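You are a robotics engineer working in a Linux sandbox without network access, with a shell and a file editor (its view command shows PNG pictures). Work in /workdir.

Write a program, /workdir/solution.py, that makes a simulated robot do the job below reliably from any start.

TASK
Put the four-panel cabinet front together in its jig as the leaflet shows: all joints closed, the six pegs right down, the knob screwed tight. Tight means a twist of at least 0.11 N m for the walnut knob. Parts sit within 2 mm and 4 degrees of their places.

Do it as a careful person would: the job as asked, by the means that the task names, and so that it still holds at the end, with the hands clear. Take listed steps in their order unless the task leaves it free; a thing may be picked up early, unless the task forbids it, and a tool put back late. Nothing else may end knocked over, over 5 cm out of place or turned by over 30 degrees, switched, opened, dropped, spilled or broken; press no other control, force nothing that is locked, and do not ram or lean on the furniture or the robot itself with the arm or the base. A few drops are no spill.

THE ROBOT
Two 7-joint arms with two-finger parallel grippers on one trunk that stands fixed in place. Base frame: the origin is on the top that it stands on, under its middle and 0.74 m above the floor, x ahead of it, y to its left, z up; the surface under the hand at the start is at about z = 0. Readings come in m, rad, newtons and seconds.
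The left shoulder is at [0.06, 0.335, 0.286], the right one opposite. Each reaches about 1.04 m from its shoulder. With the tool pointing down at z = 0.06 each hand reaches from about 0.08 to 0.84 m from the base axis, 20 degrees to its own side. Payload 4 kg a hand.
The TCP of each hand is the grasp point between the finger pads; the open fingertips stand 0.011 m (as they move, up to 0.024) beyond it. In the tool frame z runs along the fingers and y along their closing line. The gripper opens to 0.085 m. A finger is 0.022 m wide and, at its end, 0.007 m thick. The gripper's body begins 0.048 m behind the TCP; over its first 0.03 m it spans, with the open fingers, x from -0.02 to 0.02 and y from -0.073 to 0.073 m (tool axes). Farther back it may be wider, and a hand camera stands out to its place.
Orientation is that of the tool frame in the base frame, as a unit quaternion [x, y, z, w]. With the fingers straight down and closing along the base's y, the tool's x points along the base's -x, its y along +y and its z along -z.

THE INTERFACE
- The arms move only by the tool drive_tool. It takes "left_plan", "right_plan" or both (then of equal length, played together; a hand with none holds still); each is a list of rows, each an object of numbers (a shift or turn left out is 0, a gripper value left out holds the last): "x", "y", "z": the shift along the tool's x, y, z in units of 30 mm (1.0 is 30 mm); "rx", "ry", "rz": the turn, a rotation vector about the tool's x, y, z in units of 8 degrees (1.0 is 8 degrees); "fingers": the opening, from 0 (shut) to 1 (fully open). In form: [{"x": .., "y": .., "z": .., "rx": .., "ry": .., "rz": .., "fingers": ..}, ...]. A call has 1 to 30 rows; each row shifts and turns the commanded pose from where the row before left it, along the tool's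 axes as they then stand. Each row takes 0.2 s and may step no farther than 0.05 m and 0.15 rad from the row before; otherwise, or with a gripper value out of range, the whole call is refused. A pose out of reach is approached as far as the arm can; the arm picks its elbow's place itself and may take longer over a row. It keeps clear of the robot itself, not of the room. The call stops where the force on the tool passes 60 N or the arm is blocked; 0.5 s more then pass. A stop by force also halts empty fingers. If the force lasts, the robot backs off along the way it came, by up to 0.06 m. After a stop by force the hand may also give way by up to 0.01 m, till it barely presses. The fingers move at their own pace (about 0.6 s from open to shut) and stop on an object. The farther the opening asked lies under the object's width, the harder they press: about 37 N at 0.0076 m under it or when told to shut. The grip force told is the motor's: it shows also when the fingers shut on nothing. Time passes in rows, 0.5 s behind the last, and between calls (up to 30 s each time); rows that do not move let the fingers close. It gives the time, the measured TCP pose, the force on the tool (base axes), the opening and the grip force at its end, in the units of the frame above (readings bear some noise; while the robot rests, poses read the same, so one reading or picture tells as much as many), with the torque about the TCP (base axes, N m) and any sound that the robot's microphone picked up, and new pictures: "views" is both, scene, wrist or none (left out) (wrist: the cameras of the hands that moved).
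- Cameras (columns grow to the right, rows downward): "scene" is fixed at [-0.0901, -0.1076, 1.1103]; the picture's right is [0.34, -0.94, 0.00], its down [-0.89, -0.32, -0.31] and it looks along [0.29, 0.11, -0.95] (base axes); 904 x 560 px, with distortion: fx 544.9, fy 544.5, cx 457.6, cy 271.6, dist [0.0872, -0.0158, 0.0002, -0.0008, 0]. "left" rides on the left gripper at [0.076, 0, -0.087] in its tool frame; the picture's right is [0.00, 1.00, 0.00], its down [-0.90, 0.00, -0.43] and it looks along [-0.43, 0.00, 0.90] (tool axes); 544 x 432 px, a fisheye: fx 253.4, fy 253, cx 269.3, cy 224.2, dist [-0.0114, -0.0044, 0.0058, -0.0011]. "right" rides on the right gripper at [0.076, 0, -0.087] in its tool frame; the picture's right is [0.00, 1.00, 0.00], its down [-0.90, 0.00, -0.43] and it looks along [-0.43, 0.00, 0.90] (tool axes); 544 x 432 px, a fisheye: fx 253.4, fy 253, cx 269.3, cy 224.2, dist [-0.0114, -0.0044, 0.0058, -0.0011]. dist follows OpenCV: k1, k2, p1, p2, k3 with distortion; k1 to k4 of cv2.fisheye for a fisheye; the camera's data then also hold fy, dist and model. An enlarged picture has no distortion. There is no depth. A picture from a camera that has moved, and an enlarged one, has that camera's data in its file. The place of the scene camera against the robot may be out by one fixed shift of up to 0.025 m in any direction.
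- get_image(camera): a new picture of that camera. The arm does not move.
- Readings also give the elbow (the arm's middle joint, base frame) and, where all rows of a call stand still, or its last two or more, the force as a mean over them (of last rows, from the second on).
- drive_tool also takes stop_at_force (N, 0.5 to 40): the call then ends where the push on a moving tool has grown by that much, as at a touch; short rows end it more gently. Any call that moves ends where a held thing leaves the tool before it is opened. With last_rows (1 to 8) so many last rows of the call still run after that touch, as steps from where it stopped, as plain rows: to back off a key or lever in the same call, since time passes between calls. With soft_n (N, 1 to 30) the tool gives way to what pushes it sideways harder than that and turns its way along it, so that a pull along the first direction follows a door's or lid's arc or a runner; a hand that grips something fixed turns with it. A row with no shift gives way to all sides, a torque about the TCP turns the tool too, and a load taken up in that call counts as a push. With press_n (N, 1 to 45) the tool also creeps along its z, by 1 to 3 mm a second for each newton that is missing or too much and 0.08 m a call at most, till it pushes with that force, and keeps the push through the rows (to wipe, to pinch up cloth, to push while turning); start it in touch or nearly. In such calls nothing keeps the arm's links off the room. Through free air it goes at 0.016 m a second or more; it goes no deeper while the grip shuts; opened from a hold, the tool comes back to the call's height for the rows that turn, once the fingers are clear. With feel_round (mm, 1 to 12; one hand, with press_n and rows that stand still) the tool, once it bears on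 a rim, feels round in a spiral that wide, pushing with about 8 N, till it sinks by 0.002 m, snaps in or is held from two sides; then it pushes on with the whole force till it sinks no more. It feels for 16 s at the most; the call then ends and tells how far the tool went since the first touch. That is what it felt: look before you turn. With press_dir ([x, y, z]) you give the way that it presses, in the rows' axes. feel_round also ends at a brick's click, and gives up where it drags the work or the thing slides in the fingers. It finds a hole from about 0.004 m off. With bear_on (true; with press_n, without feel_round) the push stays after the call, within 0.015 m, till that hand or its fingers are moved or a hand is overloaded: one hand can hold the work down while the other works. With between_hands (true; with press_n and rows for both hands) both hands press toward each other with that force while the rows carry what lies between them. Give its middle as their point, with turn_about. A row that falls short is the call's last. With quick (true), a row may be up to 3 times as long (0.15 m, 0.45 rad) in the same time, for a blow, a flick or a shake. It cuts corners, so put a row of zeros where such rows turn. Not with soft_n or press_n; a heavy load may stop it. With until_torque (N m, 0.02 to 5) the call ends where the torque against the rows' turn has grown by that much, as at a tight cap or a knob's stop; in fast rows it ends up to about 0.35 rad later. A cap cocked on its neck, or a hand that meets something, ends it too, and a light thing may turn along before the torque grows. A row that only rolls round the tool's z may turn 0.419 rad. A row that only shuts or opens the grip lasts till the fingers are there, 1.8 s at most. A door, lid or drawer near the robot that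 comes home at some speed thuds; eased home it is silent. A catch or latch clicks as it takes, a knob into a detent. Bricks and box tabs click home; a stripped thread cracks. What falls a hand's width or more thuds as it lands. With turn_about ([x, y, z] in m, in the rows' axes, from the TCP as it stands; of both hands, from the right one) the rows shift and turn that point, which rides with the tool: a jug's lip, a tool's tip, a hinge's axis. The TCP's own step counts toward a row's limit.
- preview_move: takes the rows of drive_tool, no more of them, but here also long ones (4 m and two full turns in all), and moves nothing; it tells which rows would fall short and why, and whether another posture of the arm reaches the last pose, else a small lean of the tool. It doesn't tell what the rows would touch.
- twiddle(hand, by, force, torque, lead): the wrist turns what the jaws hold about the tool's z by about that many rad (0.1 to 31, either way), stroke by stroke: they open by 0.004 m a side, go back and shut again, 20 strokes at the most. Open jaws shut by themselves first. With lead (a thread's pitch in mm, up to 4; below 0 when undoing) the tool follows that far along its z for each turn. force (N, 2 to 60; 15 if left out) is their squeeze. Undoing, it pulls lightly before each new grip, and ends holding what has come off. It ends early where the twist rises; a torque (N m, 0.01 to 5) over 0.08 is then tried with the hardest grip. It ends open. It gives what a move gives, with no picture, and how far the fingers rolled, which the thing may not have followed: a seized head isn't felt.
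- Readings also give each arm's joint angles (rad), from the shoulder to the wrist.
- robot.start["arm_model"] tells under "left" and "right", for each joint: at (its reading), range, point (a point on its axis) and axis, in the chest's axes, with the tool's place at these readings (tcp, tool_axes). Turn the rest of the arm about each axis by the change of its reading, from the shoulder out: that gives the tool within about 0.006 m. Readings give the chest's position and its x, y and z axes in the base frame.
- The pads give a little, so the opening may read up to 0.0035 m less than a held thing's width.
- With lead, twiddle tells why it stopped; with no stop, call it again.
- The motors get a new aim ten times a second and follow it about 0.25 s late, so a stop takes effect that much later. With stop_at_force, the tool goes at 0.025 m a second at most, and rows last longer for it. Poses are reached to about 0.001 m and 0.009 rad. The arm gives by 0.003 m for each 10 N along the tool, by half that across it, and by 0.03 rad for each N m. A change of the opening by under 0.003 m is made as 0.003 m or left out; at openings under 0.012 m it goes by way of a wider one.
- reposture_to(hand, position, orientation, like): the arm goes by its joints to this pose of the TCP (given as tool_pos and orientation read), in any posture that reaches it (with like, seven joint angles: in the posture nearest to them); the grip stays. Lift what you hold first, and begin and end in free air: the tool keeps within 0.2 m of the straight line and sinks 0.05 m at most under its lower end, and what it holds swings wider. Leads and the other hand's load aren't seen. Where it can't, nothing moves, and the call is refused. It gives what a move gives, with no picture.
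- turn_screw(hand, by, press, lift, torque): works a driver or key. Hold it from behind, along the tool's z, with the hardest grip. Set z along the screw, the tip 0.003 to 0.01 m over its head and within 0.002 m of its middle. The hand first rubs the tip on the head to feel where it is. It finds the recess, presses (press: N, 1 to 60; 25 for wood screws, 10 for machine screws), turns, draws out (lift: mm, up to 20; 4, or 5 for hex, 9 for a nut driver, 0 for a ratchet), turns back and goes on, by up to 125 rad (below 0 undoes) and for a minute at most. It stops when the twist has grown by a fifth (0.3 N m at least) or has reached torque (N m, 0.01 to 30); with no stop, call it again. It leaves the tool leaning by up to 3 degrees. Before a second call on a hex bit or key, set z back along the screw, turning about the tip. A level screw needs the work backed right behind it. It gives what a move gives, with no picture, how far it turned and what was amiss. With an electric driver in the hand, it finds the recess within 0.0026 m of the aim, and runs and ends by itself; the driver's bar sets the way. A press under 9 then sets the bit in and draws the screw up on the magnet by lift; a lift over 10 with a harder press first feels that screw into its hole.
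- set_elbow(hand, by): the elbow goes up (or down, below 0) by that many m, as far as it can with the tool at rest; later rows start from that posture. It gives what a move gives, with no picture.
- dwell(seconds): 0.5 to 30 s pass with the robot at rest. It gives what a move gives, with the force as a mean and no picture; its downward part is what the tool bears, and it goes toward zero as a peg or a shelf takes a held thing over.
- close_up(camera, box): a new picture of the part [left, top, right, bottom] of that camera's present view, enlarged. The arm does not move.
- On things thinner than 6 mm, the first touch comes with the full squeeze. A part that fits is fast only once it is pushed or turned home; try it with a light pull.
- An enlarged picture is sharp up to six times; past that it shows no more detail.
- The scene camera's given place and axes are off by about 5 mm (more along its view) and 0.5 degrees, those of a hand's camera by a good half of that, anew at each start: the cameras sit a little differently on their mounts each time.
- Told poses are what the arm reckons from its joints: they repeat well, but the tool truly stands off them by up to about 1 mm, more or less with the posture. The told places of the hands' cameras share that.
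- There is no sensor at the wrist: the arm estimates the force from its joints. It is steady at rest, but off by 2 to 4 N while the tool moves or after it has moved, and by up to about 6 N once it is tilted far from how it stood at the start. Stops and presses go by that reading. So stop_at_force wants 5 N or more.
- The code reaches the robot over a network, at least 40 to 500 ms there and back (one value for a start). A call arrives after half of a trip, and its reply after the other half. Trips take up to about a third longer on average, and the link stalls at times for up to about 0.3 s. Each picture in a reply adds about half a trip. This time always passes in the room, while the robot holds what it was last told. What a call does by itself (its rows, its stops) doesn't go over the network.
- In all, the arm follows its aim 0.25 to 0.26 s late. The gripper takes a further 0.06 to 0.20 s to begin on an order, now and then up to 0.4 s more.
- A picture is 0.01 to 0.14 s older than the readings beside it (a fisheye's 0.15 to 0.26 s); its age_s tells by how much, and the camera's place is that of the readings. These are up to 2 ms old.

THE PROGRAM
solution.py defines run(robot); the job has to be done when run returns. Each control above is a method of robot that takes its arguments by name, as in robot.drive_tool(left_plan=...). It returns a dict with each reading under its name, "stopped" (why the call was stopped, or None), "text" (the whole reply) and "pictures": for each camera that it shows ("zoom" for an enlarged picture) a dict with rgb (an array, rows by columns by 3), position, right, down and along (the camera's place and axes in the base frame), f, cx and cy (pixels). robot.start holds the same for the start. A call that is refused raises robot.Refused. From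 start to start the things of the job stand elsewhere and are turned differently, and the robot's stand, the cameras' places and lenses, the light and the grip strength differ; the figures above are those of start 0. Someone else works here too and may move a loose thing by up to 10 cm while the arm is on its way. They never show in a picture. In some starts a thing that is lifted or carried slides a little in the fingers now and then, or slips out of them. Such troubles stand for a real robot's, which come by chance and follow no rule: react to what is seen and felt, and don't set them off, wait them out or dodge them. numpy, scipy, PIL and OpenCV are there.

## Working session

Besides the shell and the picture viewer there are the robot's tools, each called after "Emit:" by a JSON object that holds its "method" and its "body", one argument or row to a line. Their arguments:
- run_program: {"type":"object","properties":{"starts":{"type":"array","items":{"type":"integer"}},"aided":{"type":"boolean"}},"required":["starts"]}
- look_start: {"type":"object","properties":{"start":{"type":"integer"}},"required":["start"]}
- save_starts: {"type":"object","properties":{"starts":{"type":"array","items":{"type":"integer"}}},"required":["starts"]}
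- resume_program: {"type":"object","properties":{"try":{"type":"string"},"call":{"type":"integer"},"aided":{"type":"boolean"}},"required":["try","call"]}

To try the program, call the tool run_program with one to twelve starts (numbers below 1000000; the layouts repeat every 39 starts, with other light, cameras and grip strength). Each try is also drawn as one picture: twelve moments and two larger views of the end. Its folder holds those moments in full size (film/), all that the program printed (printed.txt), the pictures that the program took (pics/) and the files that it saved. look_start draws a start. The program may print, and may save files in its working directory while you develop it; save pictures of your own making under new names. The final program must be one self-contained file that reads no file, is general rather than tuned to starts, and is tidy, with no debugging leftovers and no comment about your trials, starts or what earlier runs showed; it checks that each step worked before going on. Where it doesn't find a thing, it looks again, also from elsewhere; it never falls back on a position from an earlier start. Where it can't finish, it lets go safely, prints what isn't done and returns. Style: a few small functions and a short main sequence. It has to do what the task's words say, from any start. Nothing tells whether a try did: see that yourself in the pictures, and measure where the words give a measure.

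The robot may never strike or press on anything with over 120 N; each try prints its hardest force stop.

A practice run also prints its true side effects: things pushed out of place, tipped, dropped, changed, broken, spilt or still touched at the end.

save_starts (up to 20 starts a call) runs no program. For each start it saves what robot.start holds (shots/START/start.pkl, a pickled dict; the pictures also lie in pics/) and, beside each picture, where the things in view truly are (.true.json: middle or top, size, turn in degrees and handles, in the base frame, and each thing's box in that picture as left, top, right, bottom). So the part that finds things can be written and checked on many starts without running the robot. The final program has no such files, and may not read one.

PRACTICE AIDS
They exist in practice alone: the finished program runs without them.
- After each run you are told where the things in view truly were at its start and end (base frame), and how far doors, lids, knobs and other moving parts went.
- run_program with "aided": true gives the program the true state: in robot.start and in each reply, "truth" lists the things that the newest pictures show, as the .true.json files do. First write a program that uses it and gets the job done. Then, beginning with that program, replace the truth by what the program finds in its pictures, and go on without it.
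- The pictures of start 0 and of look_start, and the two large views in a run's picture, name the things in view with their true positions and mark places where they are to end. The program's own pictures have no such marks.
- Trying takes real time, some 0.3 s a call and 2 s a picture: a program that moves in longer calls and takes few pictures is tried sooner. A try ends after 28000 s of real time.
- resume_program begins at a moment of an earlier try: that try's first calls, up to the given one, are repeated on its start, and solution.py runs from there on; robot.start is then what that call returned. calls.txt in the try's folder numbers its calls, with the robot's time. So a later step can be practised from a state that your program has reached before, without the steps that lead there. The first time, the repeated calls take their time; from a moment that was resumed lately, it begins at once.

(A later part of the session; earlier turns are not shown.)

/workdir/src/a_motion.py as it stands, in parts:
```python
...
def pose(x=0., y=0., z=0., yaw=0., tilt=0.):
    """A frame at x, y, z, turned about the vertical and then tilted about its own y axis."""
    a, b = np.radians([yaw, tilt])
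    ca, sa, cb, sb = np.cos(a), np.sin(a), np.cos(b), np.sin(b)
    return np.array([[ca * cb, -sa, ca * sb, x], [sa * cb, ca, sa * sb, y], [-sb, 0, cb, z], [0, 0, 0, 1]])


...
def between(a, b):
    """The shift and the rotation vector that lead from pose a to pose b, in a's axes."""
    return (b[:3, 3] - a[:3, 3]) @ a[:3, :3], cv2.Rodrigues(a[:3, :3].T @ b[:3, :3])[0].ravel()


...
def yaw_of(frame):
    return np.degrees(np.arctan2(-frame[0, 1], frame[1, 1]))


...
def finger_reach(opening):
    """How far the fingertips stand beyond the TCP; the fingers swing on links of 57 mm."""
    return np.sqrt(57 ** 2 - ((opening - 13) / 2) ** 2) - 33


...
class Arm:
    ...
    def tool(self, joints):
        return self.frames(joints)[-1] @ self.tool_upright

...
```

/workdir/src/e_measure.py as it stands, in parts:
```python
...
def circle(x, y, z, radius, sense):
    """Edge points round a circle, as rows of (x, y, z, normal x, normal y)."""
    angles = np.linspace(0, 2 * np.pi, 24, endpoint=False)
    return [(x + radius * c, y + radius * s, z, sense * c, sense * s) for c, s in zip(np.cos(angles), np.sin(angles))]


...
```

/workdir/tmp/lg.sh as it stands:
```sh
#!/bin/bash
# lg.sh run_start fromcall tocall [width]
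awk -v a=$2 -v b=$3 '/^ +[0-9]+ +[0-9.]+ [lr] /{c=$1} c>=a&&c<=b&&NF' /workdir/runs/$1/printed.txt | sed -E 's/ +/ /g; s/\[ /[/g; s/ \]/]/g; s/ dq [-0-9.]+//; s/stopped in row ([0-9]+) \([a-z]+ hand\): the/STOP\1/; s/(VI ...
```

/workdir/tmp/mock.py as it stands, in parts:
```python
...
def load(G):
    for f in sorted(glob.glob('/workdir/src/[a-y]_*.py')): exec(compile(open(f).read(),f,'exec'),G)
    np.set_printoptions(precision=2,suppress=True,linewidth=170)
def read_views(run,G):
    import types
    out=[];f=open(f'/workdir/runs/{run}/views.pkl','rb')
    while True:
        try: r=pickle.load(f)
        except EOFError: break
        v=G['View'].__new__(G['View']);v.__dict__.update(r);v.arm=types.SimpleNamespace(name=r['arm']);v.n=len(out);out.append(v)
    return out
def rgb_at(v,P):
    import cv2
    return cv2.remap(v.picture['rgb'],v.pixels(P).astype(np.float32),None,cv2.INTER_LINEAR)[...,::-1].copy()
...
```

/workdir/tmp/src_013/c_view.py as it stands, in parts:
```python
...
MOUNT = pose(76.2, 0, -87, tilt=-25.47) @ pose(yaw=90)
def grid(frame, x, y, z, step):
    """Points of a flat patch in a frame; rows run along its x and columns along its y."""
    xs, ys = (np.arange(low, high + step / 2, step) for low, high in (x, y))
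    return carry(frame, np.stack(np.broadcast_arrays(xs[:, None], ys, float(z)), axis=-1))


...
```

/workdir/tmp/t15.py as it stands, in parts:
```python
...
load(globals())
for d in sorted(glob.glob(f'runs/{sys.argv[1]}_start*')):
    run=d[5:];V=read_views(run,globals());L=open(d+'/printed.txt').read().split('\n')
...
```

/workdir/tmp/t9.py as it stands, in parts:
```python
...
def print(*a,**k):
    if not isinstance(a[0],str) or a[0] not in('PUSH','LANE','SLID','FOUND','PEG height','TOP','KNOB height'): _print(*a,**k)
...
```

View /workdir/tmp/a.jpg

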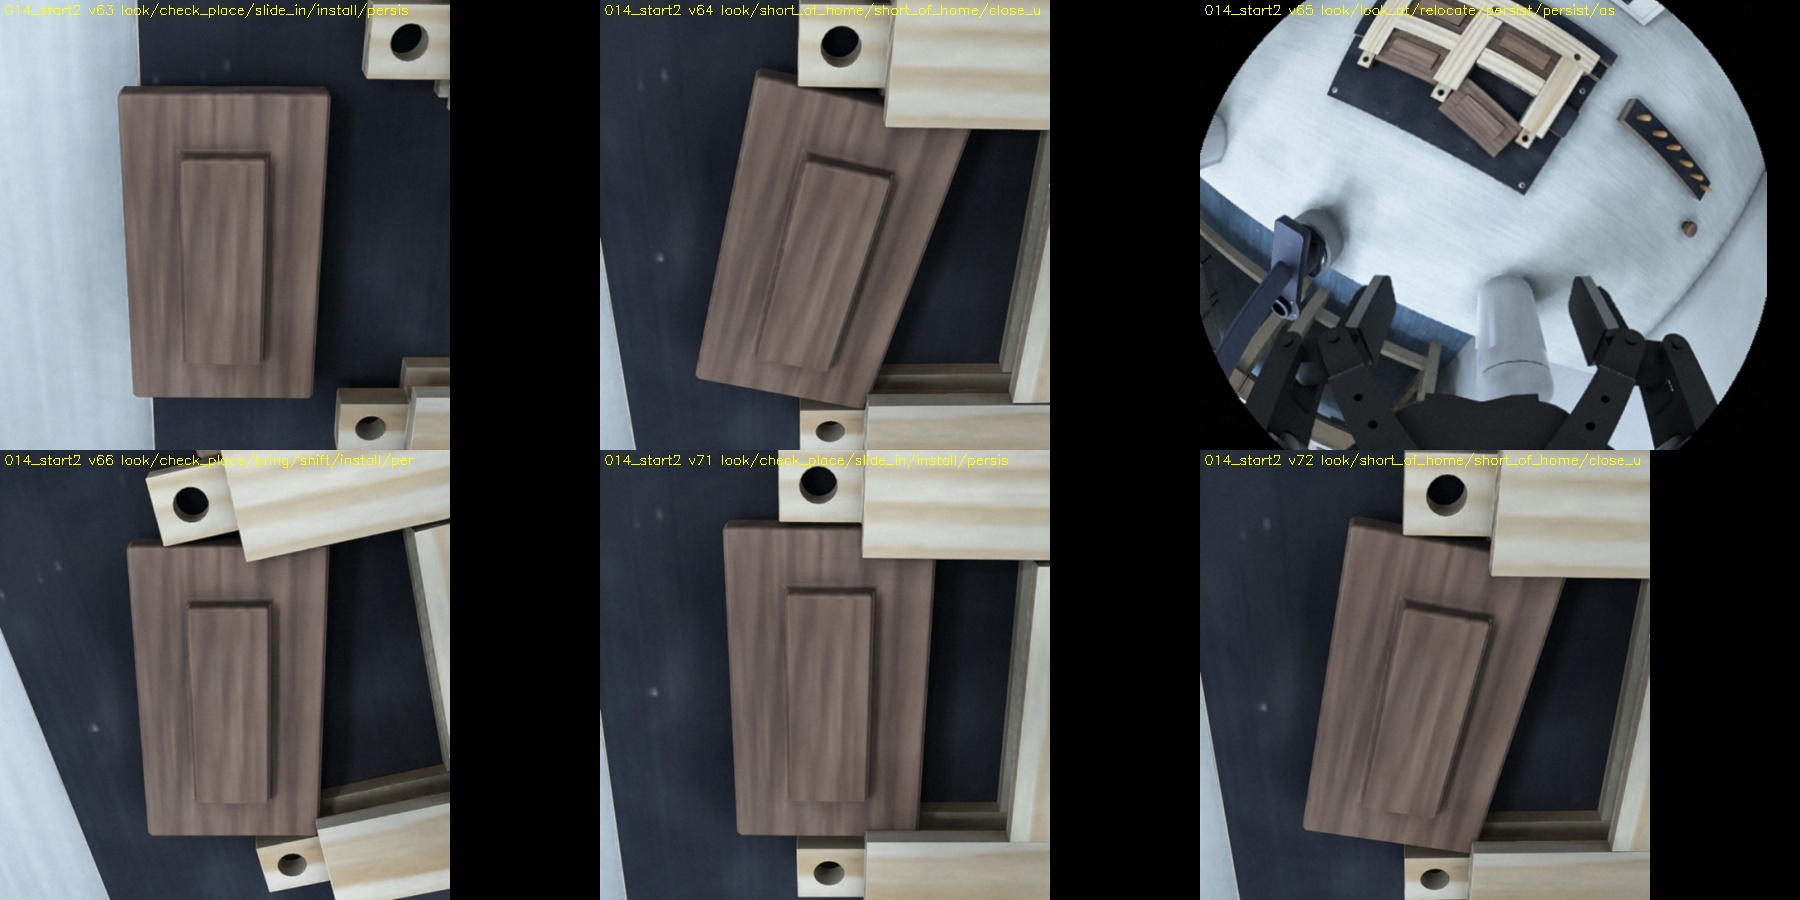

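```bash
cd /workdir && tmp/lg.sh 014_start2 178 200 150 | grep "slide_in\|SLID\|MEAS\|fingers 5"; echo; grep -h -B3 "^SLID panel" runs/014_start*/printed.txt | grep "feel" | sed -E 's/ +/ /g; s/\[ /[/g; s/ dq [-0-9.]+//' | awk '{print $3,$7,$8,$9,$10,$11,$12,$13,$14,$15,$16,$17,$18,$19,$20,$21,$22,$23}' | cut -c1-110 | awk '/err \[-[2-9]|F \[-[4-9]|F \[-1[0-9]/'; grep -B9 "^SLID muntin" runs/014_start71/printed.txt | grep "MEAS\|SLID" | cut -c1-170
```

```text
 MEASURE v44 panel True moved [0.29 -0.5] -0.6 jig [-64.71 -57.5] 89.4 | raised panel off [-0.5 -0.18] 0.3 z [0.012, 0.031] tilt 0
 187 393.9 r feel slide_in n22 to [256. -127.5 36.] err [-0.18 -0.21 0.23] [6. -0. -4.] w 52.6 F [-0.8 0.1 0.3] 
 188 395.1 r fingers 56.6 err [-0.28 -0.21 0.23] w 56.6 F [-0.7 0.1 0.3] 
 189 398.0 r feel slide_in n21 to [359. -126.8 36.] err [-63.78 2.29 -0.27] [7. 7. -14.] w 59.7 F [-3.2 4.3 -1.9] STOP11 force on the tool change
 190 400.8 r let_go slide_in n 4 to [295.7 -125. 135.7] err [-0.22 -1.97 0.4] [-7. -7. 8.] w 85.0 F [0. 1.6 -1.1] 
SLID panel [-16.35 -54.73 11.53]
 MEASURE v45 panel True moved [-6.64 0.87] -11.0 jig [-23.31 -53.69] 78.1 | raised panel off [0.92 0.55] 4.0 z [0.012, 0.031] tilt 0
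 197 415.5 r feel slide_in n36 to [255.9 -151.2 37.8] err [0.09 -0.57 0.09] [1. -2. 2.] w 52.6 F [-0.8 1. 3.2] 
 198 416.7 r fingers 56.6 err [0.29 -0.47 0.09] w 56.9 F [-0.2 0.4 1.1] 
 199 421.6 r feel slide_in n21 to [358.9 -150.5 37.8] err [1.19 -1.17 -0.21] [1. -2. 0.] w 56.9 F [1.5 0.5 2.3] 
 200 423.8 r let_go slide_in n 4 to [359. -135.1 136.2] err [-0.06 -0.96 0.41] [-0. -3. 3.] w 85.0 F [0.2 0.8 0.5] 
SLID panel [49.24 -58.14 11.79]

r to [359. -126.8 36. ] err [-63.78 2.29 -0.27] [7. 7. -14.] w 59.7 F [-3.2 4.3
r 8 to [295. -126.6 36. ] err [-3.48 1.2 -0.57] [3. 8. -3.] w 58.5 F [-8.
r 8 to [295. -126.6 36. ] err [-3.58 0.5 -0.47] [3. 14. -8.] w 58.5 F [-6.8
r 8 to [295. -126.6 36. ] err [-4.18 0.4 -0.47] [3. 14. -8.] w 58.1 F [-11.1
r 8 to [295. -126.6 36. ] err [-4.08 0.8 -0.47] [0. 11. -6.] w 57.7 F [-12.1
  MEASURE v47 muntin  True moved [2.36 1.  ] 0.6 jig [-47.64  58.01] 90.6 | muntin bar off [1.75 0.44] -179.6 z [0.012, 0.032] tilt 0
SLID muntin [14.35 56.92 12.08]
  MEASURE v56 muntin  True moved [ 2.43 -0.42] -1.0 jig [-47.49 -57.86] 91.2 | muntin bar off [ 1.43 -1.42] 1.0 z [0.012, 0.034] tilt 90
SLID muntin [-14.02 -58.62  11.88]
```

```bash
cd /workdir && for d in runs/013_start* runs/014_start*; do grep -h "left the tool\|held thing" $d/printed.txt | grep -v "^the\|^Not" | sed -E 's/ +/ /g; s/\[ /[/g; s/stopped in row ([0-9]+).*/row\1/; s/ dq.* w / w /; s/ F \[.*\]//; s/\] \[[^]]*\] w/] w/' | sed "s|^|${d:5} |"; done; tmp/lg.sh 014_start69 405 450 130 | grep -v "come_down take\| go \|fingers 0.0\|let_go\|move"
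```

```text
013_start13  88 184.6 l go bring n 5 to [457.6 437.7 127.2] err [-2.3 0.42 -1.1 ] w 0.0 row5
013_start13  178 364.1 r go bring n 5 to [326.6 -392.3 124. ] err [-0.22 -0.68 -17.77] w 0.0 row5
013_start13  267 543.2 r move travel n34 to [246.5 19.7 131.8] err [-119.91 -186.72 -15.57] w 5.8 row6
013_start16  381 811.6 r move travel n17 to [417.7 -84.2 164.9] err [26.05 -54.45 -5.05] w 0.0 row15
013_start24  285 655.3 r move travel n14 to [225.2 2.7 96.3] err [-104.99 -198.12 65.87] w 0.0 row6
013_start30  179 438.5 r go bring n 5 to [334.5 -372.7 124. ] err [-0.98 0.15 0.03] w 28.0 row5
014_start2  142 299.2 r move travel n36 to [246.5 -40.7 136. ] err [121.15 -323.33 -11.17] w 30.0 row9
014_start2  260 535.4 r go bring n 5 to [221.9 -515. 124.2] err [1.07 3.74 -17.19] w 30.4 row5
014_start2  270 551.7 r move travel n26 to [246.5 7. 136.2] err [60.45 -460.67 -9.69] w 8.2 row6
014_start2  304 616.5 r go bring n 5 to [230.3 -397. 108.9] err [-0.62 -0.16 0.96] w 26.5 row5
014_start2  352 707.5 r let_go slide_in n 4 to [295. -126.6 136. ] err [-4.28 0.1 -100.37] w 62.4 row1
014_start23  88 176.6 l go bring n 5 to [634.2 344.2 127.2] err [1.7 -0.59 -9.8 ] w 0.0 row5
014_start23  119 229.3 l go bring n 5 to [374.7 487.2 135.2] err [-0.19 -0.45 -30.9 ] w 0.0 row4
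014_start23  132 256.3 l go set_down n 4 to [322.2 111.9 69.2] err [0.19 0.26 10.4 ] w 0.0 row4
014_start23  307 613.0 r move travel n68 to [245.4 20.2 108.3] err [-36.6 -350.13 70.67] w 0.0 row6
014_start49  179 407.3 r go bring n 5 to [388.5 -235.9 124. ] err [-0.9 -0.25 1.33] w 7.6 row5
014_start49  189 427.1 r move travel n 6 to [245.7 -54.2 136. ] err [25.88 -15.95 -1.07] w 26.4 row6
014_start69  238 478.0 l move travel n 9 to [260.8 -55. 139.3] err [0.49 0.1 -1.02] w 0.0 row9
014_start71  227 436.2 r move travel n12 to [261.2 -38.2 134.8] err [59.51 -110.29 -4.41] w 0.0 row9
014_start75  122 282.9 l move travel n20 to [364.1 -106.9 142.7] err [-23.72 489.29 -12.84] w 0.0 row4
STEP drive_peg call 405 clock 793.0
 VIEW 76 check_place
 410 802.2 r feel come_down n 6 to [440.3 -354.6 58.9] err [-0.31 -1.24 0.05] [-2. 0. 4.] w 18.4 F [0.6 0. -1.5] 
 VIEW 77 bring_over
FOUND [-3.1 -1.3 0.]
 416 814.1 r feel lower_ont n19 to [286.8 114.6 63.9] err [0.44 0.14 18.85] [5. -1. -2.] w 8.0 F [2.3 0.7 0.1] STOP13 force on the
PEG height 17.854850952868688
 TEXT 822.3 right joints allow a turn about the tool's z of: [3.84, -4.014] | the right tool went since the first touch: [-0.0064,
 417 822.3 r set_peg drive_peg n 3 to [287.2 114.7 82.8] err [-6.6 -0.7 -6.8] [-9. 4. 0.] w 8.0 F [2. 0.7 0.4] stopped in row 3 (r
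PEG height 11.05485095286869
 VIEW 78 press_down
 421 827.1 r come_down press_dow n 2 to [286.8 114.6 123.6] err [-0.06 -0.16 0.27] [4. -2. 4.] w 0.0 F [1.6 1.5 -1.6] 
 422 828.9 r feel come_down n 6 to [286.8 114.6 97.6] err [0.14 0.04 -0.23] [1. -2. -4.] w 0.0 F [1. 0.8 0.4] 
 423 831.5 r feel press_dow n17 to [286.8 114.6 65.6] err [1.94 2.94 26.07] [10. -6. -4.] w 0.0 F [2.1 0.1 2.4] STOP10 force on th
TOP peg 12.071826799728044
 426 836.6 r come_down push_home n 2 to [251. -0.3 65.1] err [-0.46 -0.35 -1.23] [-6. 3. 1.] w 0.0 F [2.3 0.7 -1.6] 
 427 838.4 r feel come_down n 6 to [251. -0.3 39.1] err [-0.26 -0.35 -0.93] [-4. 1. 1.] w 0.0 F [2.4 1.2 -0.9] 
 428 840.5 r feel push_home n 7 to [270.8 0.1 39.1] err [-14.66 0.07 -0.53] [-1. 7. 1.] w 0.0 F [-0.9 1.3 -1.2] STOP7 force on the
PUSH knob stile reached 1.16
 429 842.2 r push_home close_up_ n 5 to [286.9 -0.3 139.1] err [-1.22 -1.18 1.07] [2. -13. -1.] w 85.2 F [0. 0.2 -0.6] 
 VIEW 79 short_of_home
REAR knob stile 33.7 3.9 34
 TRUE knob stile [0.285, 0.001, 0.026] 90.0 x-home 1.3
 VIEW 80 press_down
 433 846.3 r come_down press_dow n 2 to [286.8 114.6 123.6] err [0.14 -0.26 0.17] [0. -4. 0.] w 0.0 F [1.2 1.4 -1.8] 
 434 848.1 r feel come_down n 6 to [286.8 114.6 97.6] err [-0.36 0.34 0.07] [0. -4. 0.] w 0.0 F [1.1 1.1 -1.2] 
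 435 851.8 r feel press_dow n16 to [286.8 114.6 65.6] err [-0.66 0.04 0.87] [0. -4. 0.] w 0.0 F [-0.2 1.5 1.2] 
TOP peg -13.12817320027196
the peg does not stand in its place; trying again
 VIEW 81 look_at
 VIEW 82 look_at
 VIEW 83 check_place
the fallen peg is not where it was thought to be; trying again
 VIEW 84 look_at
 VIEW 85 check_place
the fallen peg is not where it was thought to be; trying again
 VIEW 86 look_at
 VIEW 87 check_place
Not done, because the fallen peg is not where it was thought to be. Not fitted: knob, peg, fallen peg, fallen peg.
END clock 874.0 calls 450 cpu 31.492464568
```

```bash
cd /workdir && cat > tmp/t21.py <<'EOF'
import sys,re;sys.path.insert(0,'tmp');from mock import *
load(globals())
for d in sorted(glob.glob(f'runs/{sys.argv[1]}_start*')):
    run=d[5:];V=read_views(run,globals());rows={'left':[],'right':[]}
    for l in open(d+'/printed.txt'):
        m=re.match(r'  MEASURE v(\d+) .* True moved.* off \[ *(\S+) +(\S+) *\].*tilt 0$',l.rstrip())
        if m and 'check_place' in V[int(m[1])].tag and 'knob' not in l.split('True')[0].replace('knob stile',''):
            v=V[int(m[1])];e=np.array([float(m[2]),float(m[3])])
            if np.abs(e).max()<8: rows[v.arm.name].append((v,e))
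    for n,r in rows.items():
        if len(r)<6: continue
        A=np.vstack([np.c_[v.tool[:2,:2],np.eye(2)] for v,e in r]);y=np.concatenate([e for v,e in r])
        x=np.linalg.lstsq(np.vstack([A,.2*np.eye(4)]),np.r_[y,0,0,0,0],rcond=None)[0];res=(y-A@x)
        v=r[0][0];s,t=between(MOUNT,inv(v.tool)@v.camera)
        print(f'{run:12s}',n[0],len(r),'tool',x[:2].round(1),'base',x[2:].round(1),'res',res.std().round(2),np.abs(res).max().round(1),'mount',(MOUNT[:3,:3]@s).round(1),(MOUNT[:3,:3]@t*1000).round(0),'jig',v.armjig[:3,3].round(1),round(yaw_of(v.armjig),2))
EOF
python3 tmp/t21.py 014
```

```text
014_start1   l 11 tool [-0.3  0.7] base [-0.4 -0.5] res 0.64 1.5 mount [-1.3  0.7  4.7] [6. 2. 2.] jig [310.2   1.2   0. ] -0.26
014_start1   r 18 tool [0.4 0.4] base [0.3 0.6] res 0.52 1.6 mount [ 4.6 -0.7 -0.3] [-3. -5. -2.] jig [311.8   3.3   0. ] 0.2
014_start13  l 10 tool [-0.6 -0.5] base [-0.2  0.1] res 0.37 0.9 mount [ 2.9  1.4 -1.7] [ 1. -3. -2.] jig [311.5   2.5   0. ] -0.06
014_start13  r 18 tool [-0.5  0.4] base [-0.1 -0.1] res 0.35 1.0 mount [-2.2  1.2  4.8] [ 2. -2. -6.] jig [310.9   1.5   0. ] 0.08
014_start2   r 26 tool [ 0.1 -0. ] base [ 0.1 -0.2] res 0.52 1.6 mount [-0.5  0.4  1. ] [9. 3. 3.] jig [311.1 -97.6   0. ] -0.17
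014_start23  l 10 tool [-0.2 -0. ] base [-0.6 -0. ] res 0.29 0.6 mount [ 2.1  1.4 -2.3] [ 0. -0. -3.] jig [310.4   2.9  -0. ] 0.12
014_start23  r 21 tool [-0.3 -0.2] base [-1.   0.4] res 0.51 1.0 mount [ 1.  -0.3 -9.1] [ -4.   1. -10.] jig [309.5   1.7  -0. ] 0.13
014_start24  l 8 tool [-0.1 -0.1] base [-0.4  0.1] res 0.44 1.2 mount [-1.3  1.5  1.1] [ 2.  1. 11.] jig [311.    2.2   0. ] -0.31
014_start24  r 21 tool [-0.5 -0.2] base [-0.4  0.8] res 0.53 1.5 mount [-2.6  0.1 -2.5] [-0. -0. -4.] jig [310.2   2.7  -0. ] 0.17
014_start3   l 17 tool [ 0.3 -0.6] base [-0.1  0.1] res 0.71 2.4 mount [-0.6  0.8  3.5] [-5. -7.  0.] jig [310.9 102.7  -0. ] -0.34
014_start3   r 10 tool [-0.2 -1.3] base [-0.  -0.7] res 0.53 1.4 mount [ 0.2 -0.5 -2.3] [-1.  0.  2.] jig [310.6 102.6  -0. ] -0.51
014_start49  l 10 tool [-1.1  0. ] base [-0. -0.] res 0.48 1.0 mount [-1.4 -1.6 -1.2] [-2. -3.  1.] jig [310.9   2.7   0. ] -0.15
014_start49  r 11 tool [0.4 0.8] base [ 0.4 -0.5] res 0.41 0.7 mount [-4.  -2.   7.7] [ 3.  2. -4.] jig [312.    1.9   0. ] 0.26
014_start57  l 14 tool [0.2 0.7] base [-0.3  0.4] res 0.44 1.3 mount [ 0.7 -0.  -4.2] [-4.  0. -6.] jig [311.1   1.9   0. ] 0.23
014_start57  r 14 tool [0.  0.5] base [ 0.1 -0.1] res 0.43 1.1 mount [-2.1  1.   1.5] [ 4. -5.  1.] jig [311.7   1.7  -0. ] -0.04
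014_start6   l 11 tool [-0.2  0.3] base [0.3 0.2] res 0.44 1.0 mount [-0.9 -1.4  0.2] [-2.  0. -0.] jig [311.6   2.1   0. ] 0.02
014_start6   r 16 tool [0.2 1. ] base [ 0.7 -0.4] res 0.54 1.4 mount [-3.9 -0.2  3.2] [4. 2. 1.] jig [312.8   1.8   0. ] 0.01
014_start69  l 17 tool [0.1 0.4] base [0.3 0.1] res 0.53 1.2 mount [-1.  -1.3 -2.3] [ 8. -5.  7.] jig [311.1   1.7   0. ] -0.29
014_start69  r 13 tool [-0.4  2.4] base [ 0.  -0.2] res 0.5 1.6 mount [-2.   2.4  0.6] [ -2.  -1. -21.] jig [311.    1.1   0. ] 1.38
014_start71  l 7 tool [-0.6  0.3] base [ 0.4 -0. ] res 0.35 0.6 mount [-3.4  1.4  3.3] [ 3.  5. -2.] jig [311.2 -47.8   0. ] -0.24
014_start71  r 8 tool [0.5 1.6] base [-0.3 -0.3] res 0.62 1.4 mount [2.  0.2 2.5] [  4.  -5. -15.] jig [312.1 -48.4   0. ] 0.71
014_start75  l 10 tool [-0.5  0.3] base [-0.  -0.1] res 0.29 0.6 mount [-0.4  0.2 -1.8] [-3. -3. -0.] jig [311.1   2.1  -0. ] -0.04
014_start75  r 19 tool [-0.8  0.5] base [-0.4 -0.3] res 0.5 1.3 mount [-0.2  5.4 -1.8] [ 6. -6. -2.] jig [310.7   1.4  -0. ] 0.2
```

```bash
cd /workdir && cat > tmp/t22.py <<'EOF'
import sys,re;sys.path.insert(0,'tmp');from mock import *
load(globals())
rows=[]
for run in ('014_start69','014_start1'):
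  V=read_views(run,globals())
  for name in('right',):
    ws=[v for v in V if v.arm.name==name and v.picture.get('model')=='fisheye'][:4]
    cal=[v for v in V if v.arm.name==name][-1];mount=inv(cal.tool)@cal.camera
    for v in ws[::2]:
        v.camera=mount
        P=grid(pose(11,0,0,0,-90),(-25,25),(-70,70),0,.125)
        im=rgb_at(v,P)
        for y in(-v.opening/2,v.opening/2): cv2.circle(im,(int((y+70)*8),int((finger_reach(v.opening)+25)*8)),3,(0,0,255),-1)
        rows.append(im[100:])
cv2.imwrite('tmp/a.jpg',np.vstack(rows))
EOF
python3 tmp/t22.py
```

```text
(no output)
```

View /workdir/tmp/a.jpg

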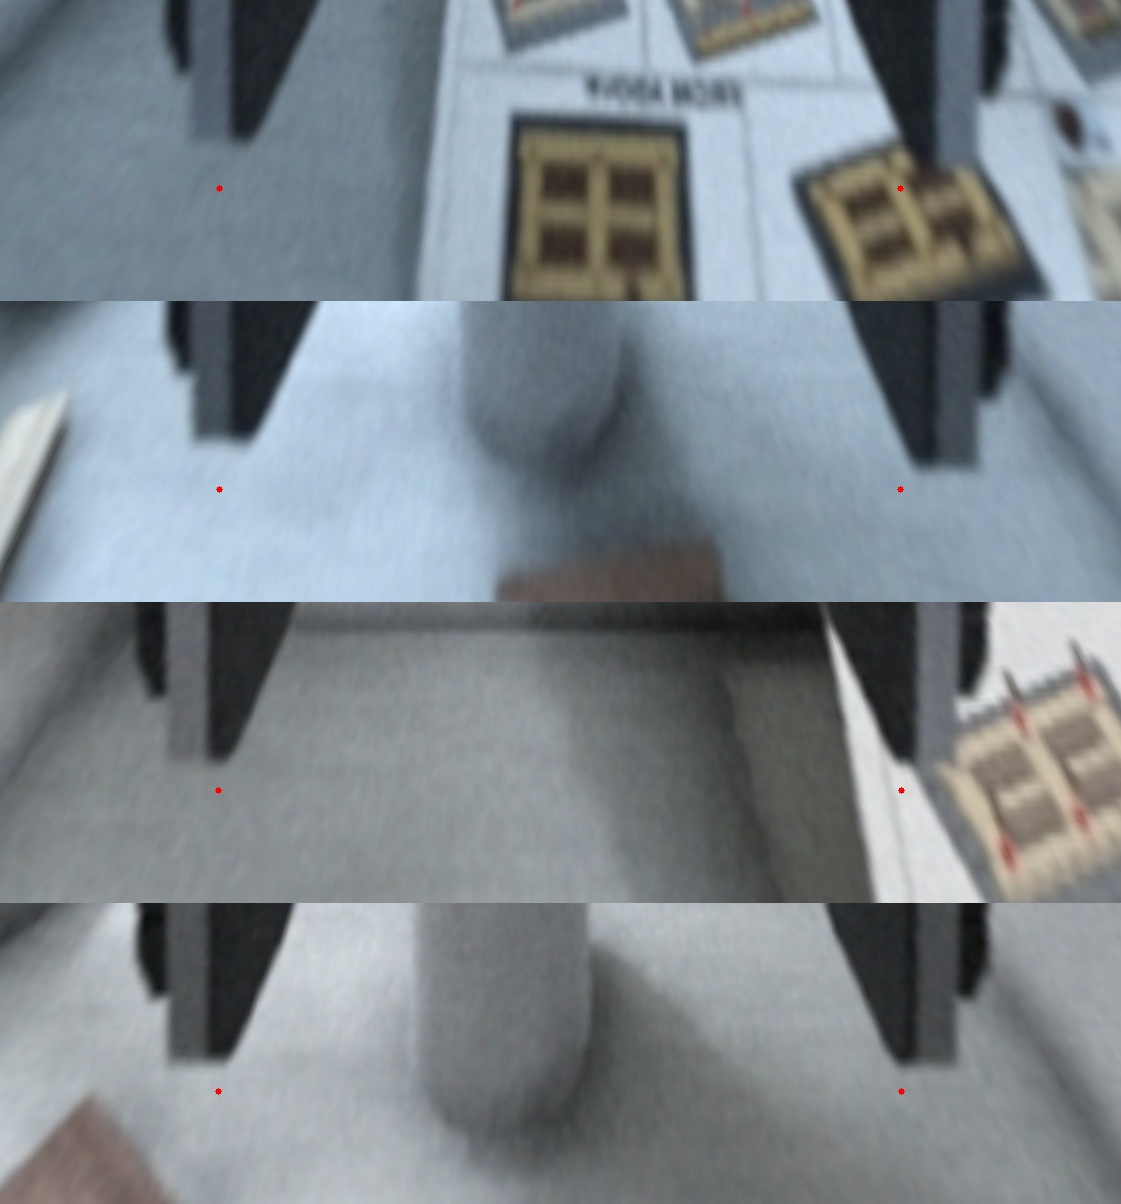

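```bash
cd /workdir && ls && wc -l src/*.py && cat src/a_motion.py
```

```text
__pycache__
dev_log.py
dev_x.py
mk.sh
pics
runs
shots
solution.py
src
start0
tmp
  258 src/a_motion.py
  182 src/b_world.py
  112 src/c_view.py
  161 src/d_find.py
  147 src/e_measure.py
  269 src/f_handle.py
  135 src/g_assemble.py
  101 src/h_fasten.py
   70 src/z_main.py
 1435 total
"""Puts the four-panel cabinet front together in its jig.

Lengths are in millimetres, turns of poses in degrees, joint angles in radians, poses are 4 x 4 matrices.
A part's frame lies on its underside, with x along it and y towards its grooved side.
The jig's frame lies on the bench amid its four screws, with x towards the fence.
"""
import contextlib
import functools
import itertools
from dataclasses import dataclass, field

import cv2
import numpy as np
from numpy.linalg import inv, norm
from scipy.optimize import least_squares
from scipy.spatial.transform import Rotation


class Trouble(Exception):
    """A step could not be done, or did not come out right."""


class Lost(Trouble):
    """A part is not where it was thought to be."""

    def __init__(self, part, sign):
        super().__init__(f'the {part.name or part.kind} {sign}')
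        self.part = part


# ---------------------------------------------------------------- geometry

def pose(x=0., y=0., z=0., yaw=0., tilt=0.):
    """A frame at x, y, z, turned about the vertical and then tilted about its own y axis."""
    a, b = np.radians([yaw, tilt])
    ca, sa, cb, sb = np.cos(a), np.sin(a), np.cos(b), np.sin(b)
    return np.array([[ca * cb, -sa, ca * sb, x], [sa * cb, ca, sa * sb, y], [-sb, 0, cb, z], [0, 0, 0, 1]])


def rigid(shift, turn):
    """A pose from a shift and a rotation vector."""
    frame = pose(*shift)
    frame[:3, :3] = cv2.Rodrigues(np.array(turn, float))[0]
    return frame


def between(a, b):
    """The shift and the rotation vector that lead from pose a to pose b, in a's axes."""
    return (b[:3, 3] - a[:3, 3]) @ a[:3, :3], cv2.Rodrigues(a[:3, :3].T @ b[:3, :3])[0].ravel()


def carry(frame, points):
    """Points given in a frame, as seen from outside it."""
    return np.asarray(points, float) @ frame[:3, :3].T + frame[:3, 3]


def yaw_of(frame):
    return np.degrees(np.arctan2(-frame[0, 1], frame[1, 1]))


def wrapped(angle, period=360.):
    return (angle + period / 2) % period - period / 2


def straight(start, *stations, step=40.):
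    """Poses, one for each row of a move, along straight lines from start through the stations."""
    poses = []
    for a, b in zip((start,) + stations, stations):
        shift, turn = between(a, b)
        count = int(max(norm(shift) / step, norm(turn) / 0.13)) + 1
        poses += [a @ rigid(shift * i / count, turn * i / count) for i in range(1, count + 1)]
    return poses


def box(frame, x, y, z):
    """A box as (middle frame, half sizes), from its spans in a frame."""
    spans = np.array([x, y, z], float)
    return frame @ pose(*spans.mean(1)), np.ptp(spans, axis=1) / 2


def box_gaps(balls, boxes):
    """The gap between each ball (x, y, z, radius) and the box nearest to it."""
    frames, halves = (np.array(column) for column in zip(*boxes))
    local = np.abs((balls[None, :, :3] - frames[:, None, :3, 3]) @ frames[:, :3, :3])
    return norm(np.maximum(local - halves[:, None], 0), axis=2).min(0) - balls[:, 3]


def ball_gap(a, b):
    """The least gap between two sets of balls."""
    a, b = a[..., :, None, :], b[..., None, :, :]
    return (norm(a[..., :3] - b[..., :3], axis=-1) - a[..., 3] - b[..., 3]).min()


# ---------------------------------------------------------------- one arm

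def finger_reach(opening):
    """How far the fingertips stand beyond the TCP; the fingers swing on links of 57 mm."""
    return np.sqrt(57 ** 2 - ((opening - 13) / 2) ** 2) - 33


def hand_balls(opening):
    """Balls that cover fingers, gripper, cameras and wrist, in the tool frame."""
    tip, y = finger_reach(opening), opening / 2
    finger = [(x * (11 - r), y + r, tip - back, r) for x in (-1, 0, 1) for back, r in ((4, 4), (12, 5.5), (20, 6))]
    finger += [(0, y + 7, tip - 36, 12), (0, y + 10, tip - 52, 17), (0, 30 + y / 2, -63, 23)]
    palm = [(0, 0, -72, 28), (78, 0, -105, 28), (52, -25, -168, 32), (52, 25, -168, 32)]
    wrist = [(0, 0, -back, 43) for back in (110, 160, 210, 260)]
    return np.array(finger + [(x, -y, z, r) for x, y, z, r in finger] + palm + wrist, float)


class Arm:
    """One arm's kinematics, its commanded pose and its latest readings."""

    MARGINS = np.array([.15, .15, .15, .115, .15, .13, .15])
    LINK_BALLS = [(1, 0, 60), (1, 80, 52), (2, 170, 48), (2, 260, 48), (2, 340, 50), (3, 420, 60),
                  (3, 500, 48), (4, 580, 44), (4, 660, 44), (5, 735, 52)]

    def __init__(self, robot, name):
        self.robot, self.name, self.side = robot, name, 1 if name == 'left' else -1
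        model = robot.start['arm_model'][name]
        chest = pose(*np.multiply(robot.start['chest position'], 1000))
        chest[:3, :3] = np.transpose(robot.start['chest axes'])
        tool = pose(*np.multiply(model['tcp'], 1000))
        tool[:3, :3] = Rotation.from_matrix(np.transpose(model['tool_axes'])).as_matrix()
        self.set_axes(model['axis'] @ chest[:3, :3].T, carry(chest, np.multiply(model['point'], 1000)))
        upright = self.frames(-np.array(model['at']))
        self.set_axes(*self.moved_axes(upright))
        self.tool_upright = upright[-1] @ chest @ tool
        self.limits = np.array(model['range']) + self.MARGINS[:, None] * [1, -1]
        self.shoulder = np.r_[self.points[0, :2], self.points[1, 2]]
        self.column = np.array([(*self.shoulder[:2], z, 48) for z in np.arange(0, 260, 30)])
        self.read(robot.start)
        self.aim, self.load, self.mount = self.measured, [], MOUNT
        self.jig, self.tint, self.mishaps = None, 0., []

    def set_axes(self, axes, points):
        self.axes, self.points = axes / norm(axes, axis=1, keepdims=True), points
        self.twists = np.zeros((7, 4, 4))
        self.twists[:, :3, :3] = np.cross(np.eye(3), self.axes[:, None])
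        self.twists[:, :3, 3] = np.cross(points, self.axes)

    def moved_axes(self, frames):
        turns = frames[:, :3, :3]
        return (turns @ self.axes[..., None])[..., 0], (turns @ self.points[..., None])[..., 0] + frames[:, :3, 3]

    def frames(self, joints):
        """How far each link has moved from where it is when the arm stands upright."""
        q = joints[:, None, None]
        steps = np.eye(4) + np.sin(q) * self.twists + (1 - np.cos(q)) * (self.twists @ self.twists)
        return np.array(list(itertools.accumulate(steps, np.matmul)))

    def tool(self, joints):
        return self.frames(joints)[-1] @ self.tool_upright

    def balls(self, joints, opening=85., load=()):
        """Balls round the links, then round the hand and a load."""
        frames = self.frames(joints)
        links = [(*carry(frames[i], self.shoulder + [0, 0, up]), r) for i, up, r in self.LINK_BALLS]
        hand = np.vstack([hand_balls(opening), *load])
        return np.vstack([links, np.c_[carry(frames[-1] @ self.tool_upright, hand[:, :3]), hand[:, 3]]])

    def solve(self, joints, target):
        """The posture that the least joint motion leads to at the target, or None."""
        for _ in range(8):
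            frames = self.frames(joints)
            tool = frames[-1] @ self.tool_upright
            shift, turn = between(tool, target)
            if norm(shift) < .5 and norm(turn) < .003:
                inside = np.all((self.limits[:, 0] < joints) & (joints < self.limits[:, 1]))
                return joints if inside else None
            axes, points = self.moved_axes(frames)
            jacobian = np.c_[np.cross(axes, tool[:3, 3] - points) / 1000, axes]
            error = np.r_[tool[:3, :3] @ shift / 1000, tool[:3, :3] @ turn]
            joints = joints + jacobian @ np.linalg.solve(jacobian.T @ jacobian + 1e-5 * np.eye(6), error)
        return None

    def follow(self, joints, poses):
        """The postures that drive_tool goes through along the poses, or None if it cannot."""
        path = [joints]
        for target in poses:
            path.append(self.solve(path[-1], target))
            if path[-1] is None or np.abs(path[-1] - path[-2]).max() > .45:
                return None
        return path

    def postures(self, target):
        """Postures that reach the target, the one with the highest elbow first."""
        upper, fore, hand = np.diff([*self.points[[1, 3, 5], 2], self.tool_upright[2, 3]])
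        line = carry(target, [0, 0, -hand]) - self.shoulder
        bend = (line @ line - upper ** 2 - fore ** 2) / (2 * upper * fore)
        if not np.cos(self.limits[3, 1]) < bend < .97:
            return
        bend, sense = np.arccos(bend), np.sign(self.axes[:, 2])
        for swivel in (0, .5, -.5, 1., -1.):
            x, y, z = fore * np.sin(bend) * np.cos(swivel), fore * np.sin(bend) * np.sin(swivel), upper + fore * np.cos(bend)
            out = np.sqrt(max(line[:2] @ line[:2] - y * y, 1))
            joints = np.array([np.arctan2(line[1], line[0]) - np.arctan2(y, out),
                               np.arctan2(out, line[2]) - np.arctan2(x, z), swivel, bend, 0, 0, 0])
            joints[[0, 2]] *= sense[[0, 2]]
            rest = self.frames(joints)[3, :3, :3].T @ target[:3, :3] @ self.tool_upright[:3, :3].T
            roll = wrapped(np.arctan2(rest[1, 2], rest[0, 2]), np.pi)
            rest = pose(yaw=-np.degrees(roll))[:3, :3] @ rest
            joints[4:] = roll * sense[4], np.arctan2(rest[0, 2], rest[2, 2]), np.arctan2(rest[1, 0], rest[1, 1]) * sense[6]
            joints = self.solve(joints, target)
            if joints is not None:
                yield joints

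    def read(self, reply):
        self.reply = reply
        self.joints = np.array(reply[self.name + '_joint angles'])
        self.opening = 1000 * reply[self.name + '_width']
        self.force = np.array(reply[self.name + '_force'])
        self.measured = pose(*np.multiply(reply[self.name + '_tool_pos'], 1000))
        self.measured[:3, :3] = Rotation.from_quat(reply[self.name + '_orientation']).as_matrix()

    def order(self, control, **arguments):
        """Gives the robot an order and takes in its readings. True if nothing stopped the arm."""
        try:
            self.read(getattr(self.robot, control)(**arguments))
        except self.robot.Refused as refusal:
            raise Trouble(f'the {self.name} arm refused an order: {refusal}')
        if self.reply['stopped']:
            self.aim = self.measured
        return not self.reply['stopped']

    def drive(self, poses, *openings, **options):
        """Plays the poses as rows, the first of them with the openings. True if nothing stopped the arm."""
        steps = [between(a, b) for a, b in zip([self.aim] + poses, poses)]
        rows = [dict(zip(('x', 'y', 'z', 'rx', 'ry', 'rz'), np.r_[shift / 30, np.degrees(turn) / 8].tolist())) for shift, turn in steps]
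        for row, opening in zip(rows, openings):
            row['fingers'] = float(np.clip(opening / 85, 0, 1))
        if not all(self.order('drive_tool', **{self.name + '_plan': rows[i:i + 30]}, **options) for i in range(0, len(rows), 30)):
            return False
        # Rows are steps, so errors of the aim add up; where the hand ends in free air, its reading corrects them.
        shift, turn = between(poses[-1], self.measured)
        share = 0 if options else 1 if norm(shift) > 1.5 or norm(turn) > .012 else .4
        self.aim = poses[-1] @ rigid(share * shift, share * turn)
        return True

    def set_fingers(self, opening):
        self.order('drive_tool', **{self.name + '_plan': [{'fingers': float(opening / 85)}]})

    def feel(self, *stations, force=12, step=5.):
        """Goes slowly through the stations; False if something pushed back harder than the force before the end."""
        return self.drive(straight(self.aim, *stations, step=step), stop_at_force=force)

    def reposture(self, joints, splits=2):
        """Goes by the joints into a posture, in halves if the robot finds no way at one go."""
        target = self.tool(joints)
        try:
            arrived = self.order('reposture_to', hand=self.name, position=(target[:3, 3] / 1000).tolist(), like=joints.tolist(),
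                                 orientation=Rotation.from_matrix(target[:3, :3]).as_quat().tolist())
        except Trouble:
            if not splits:
                raise
            return self.reposture((self.joints + joints) / 2, splits - 1) and self.reposture(joints, splits - 1)
        self.aim = self.measured
        return arrived
```

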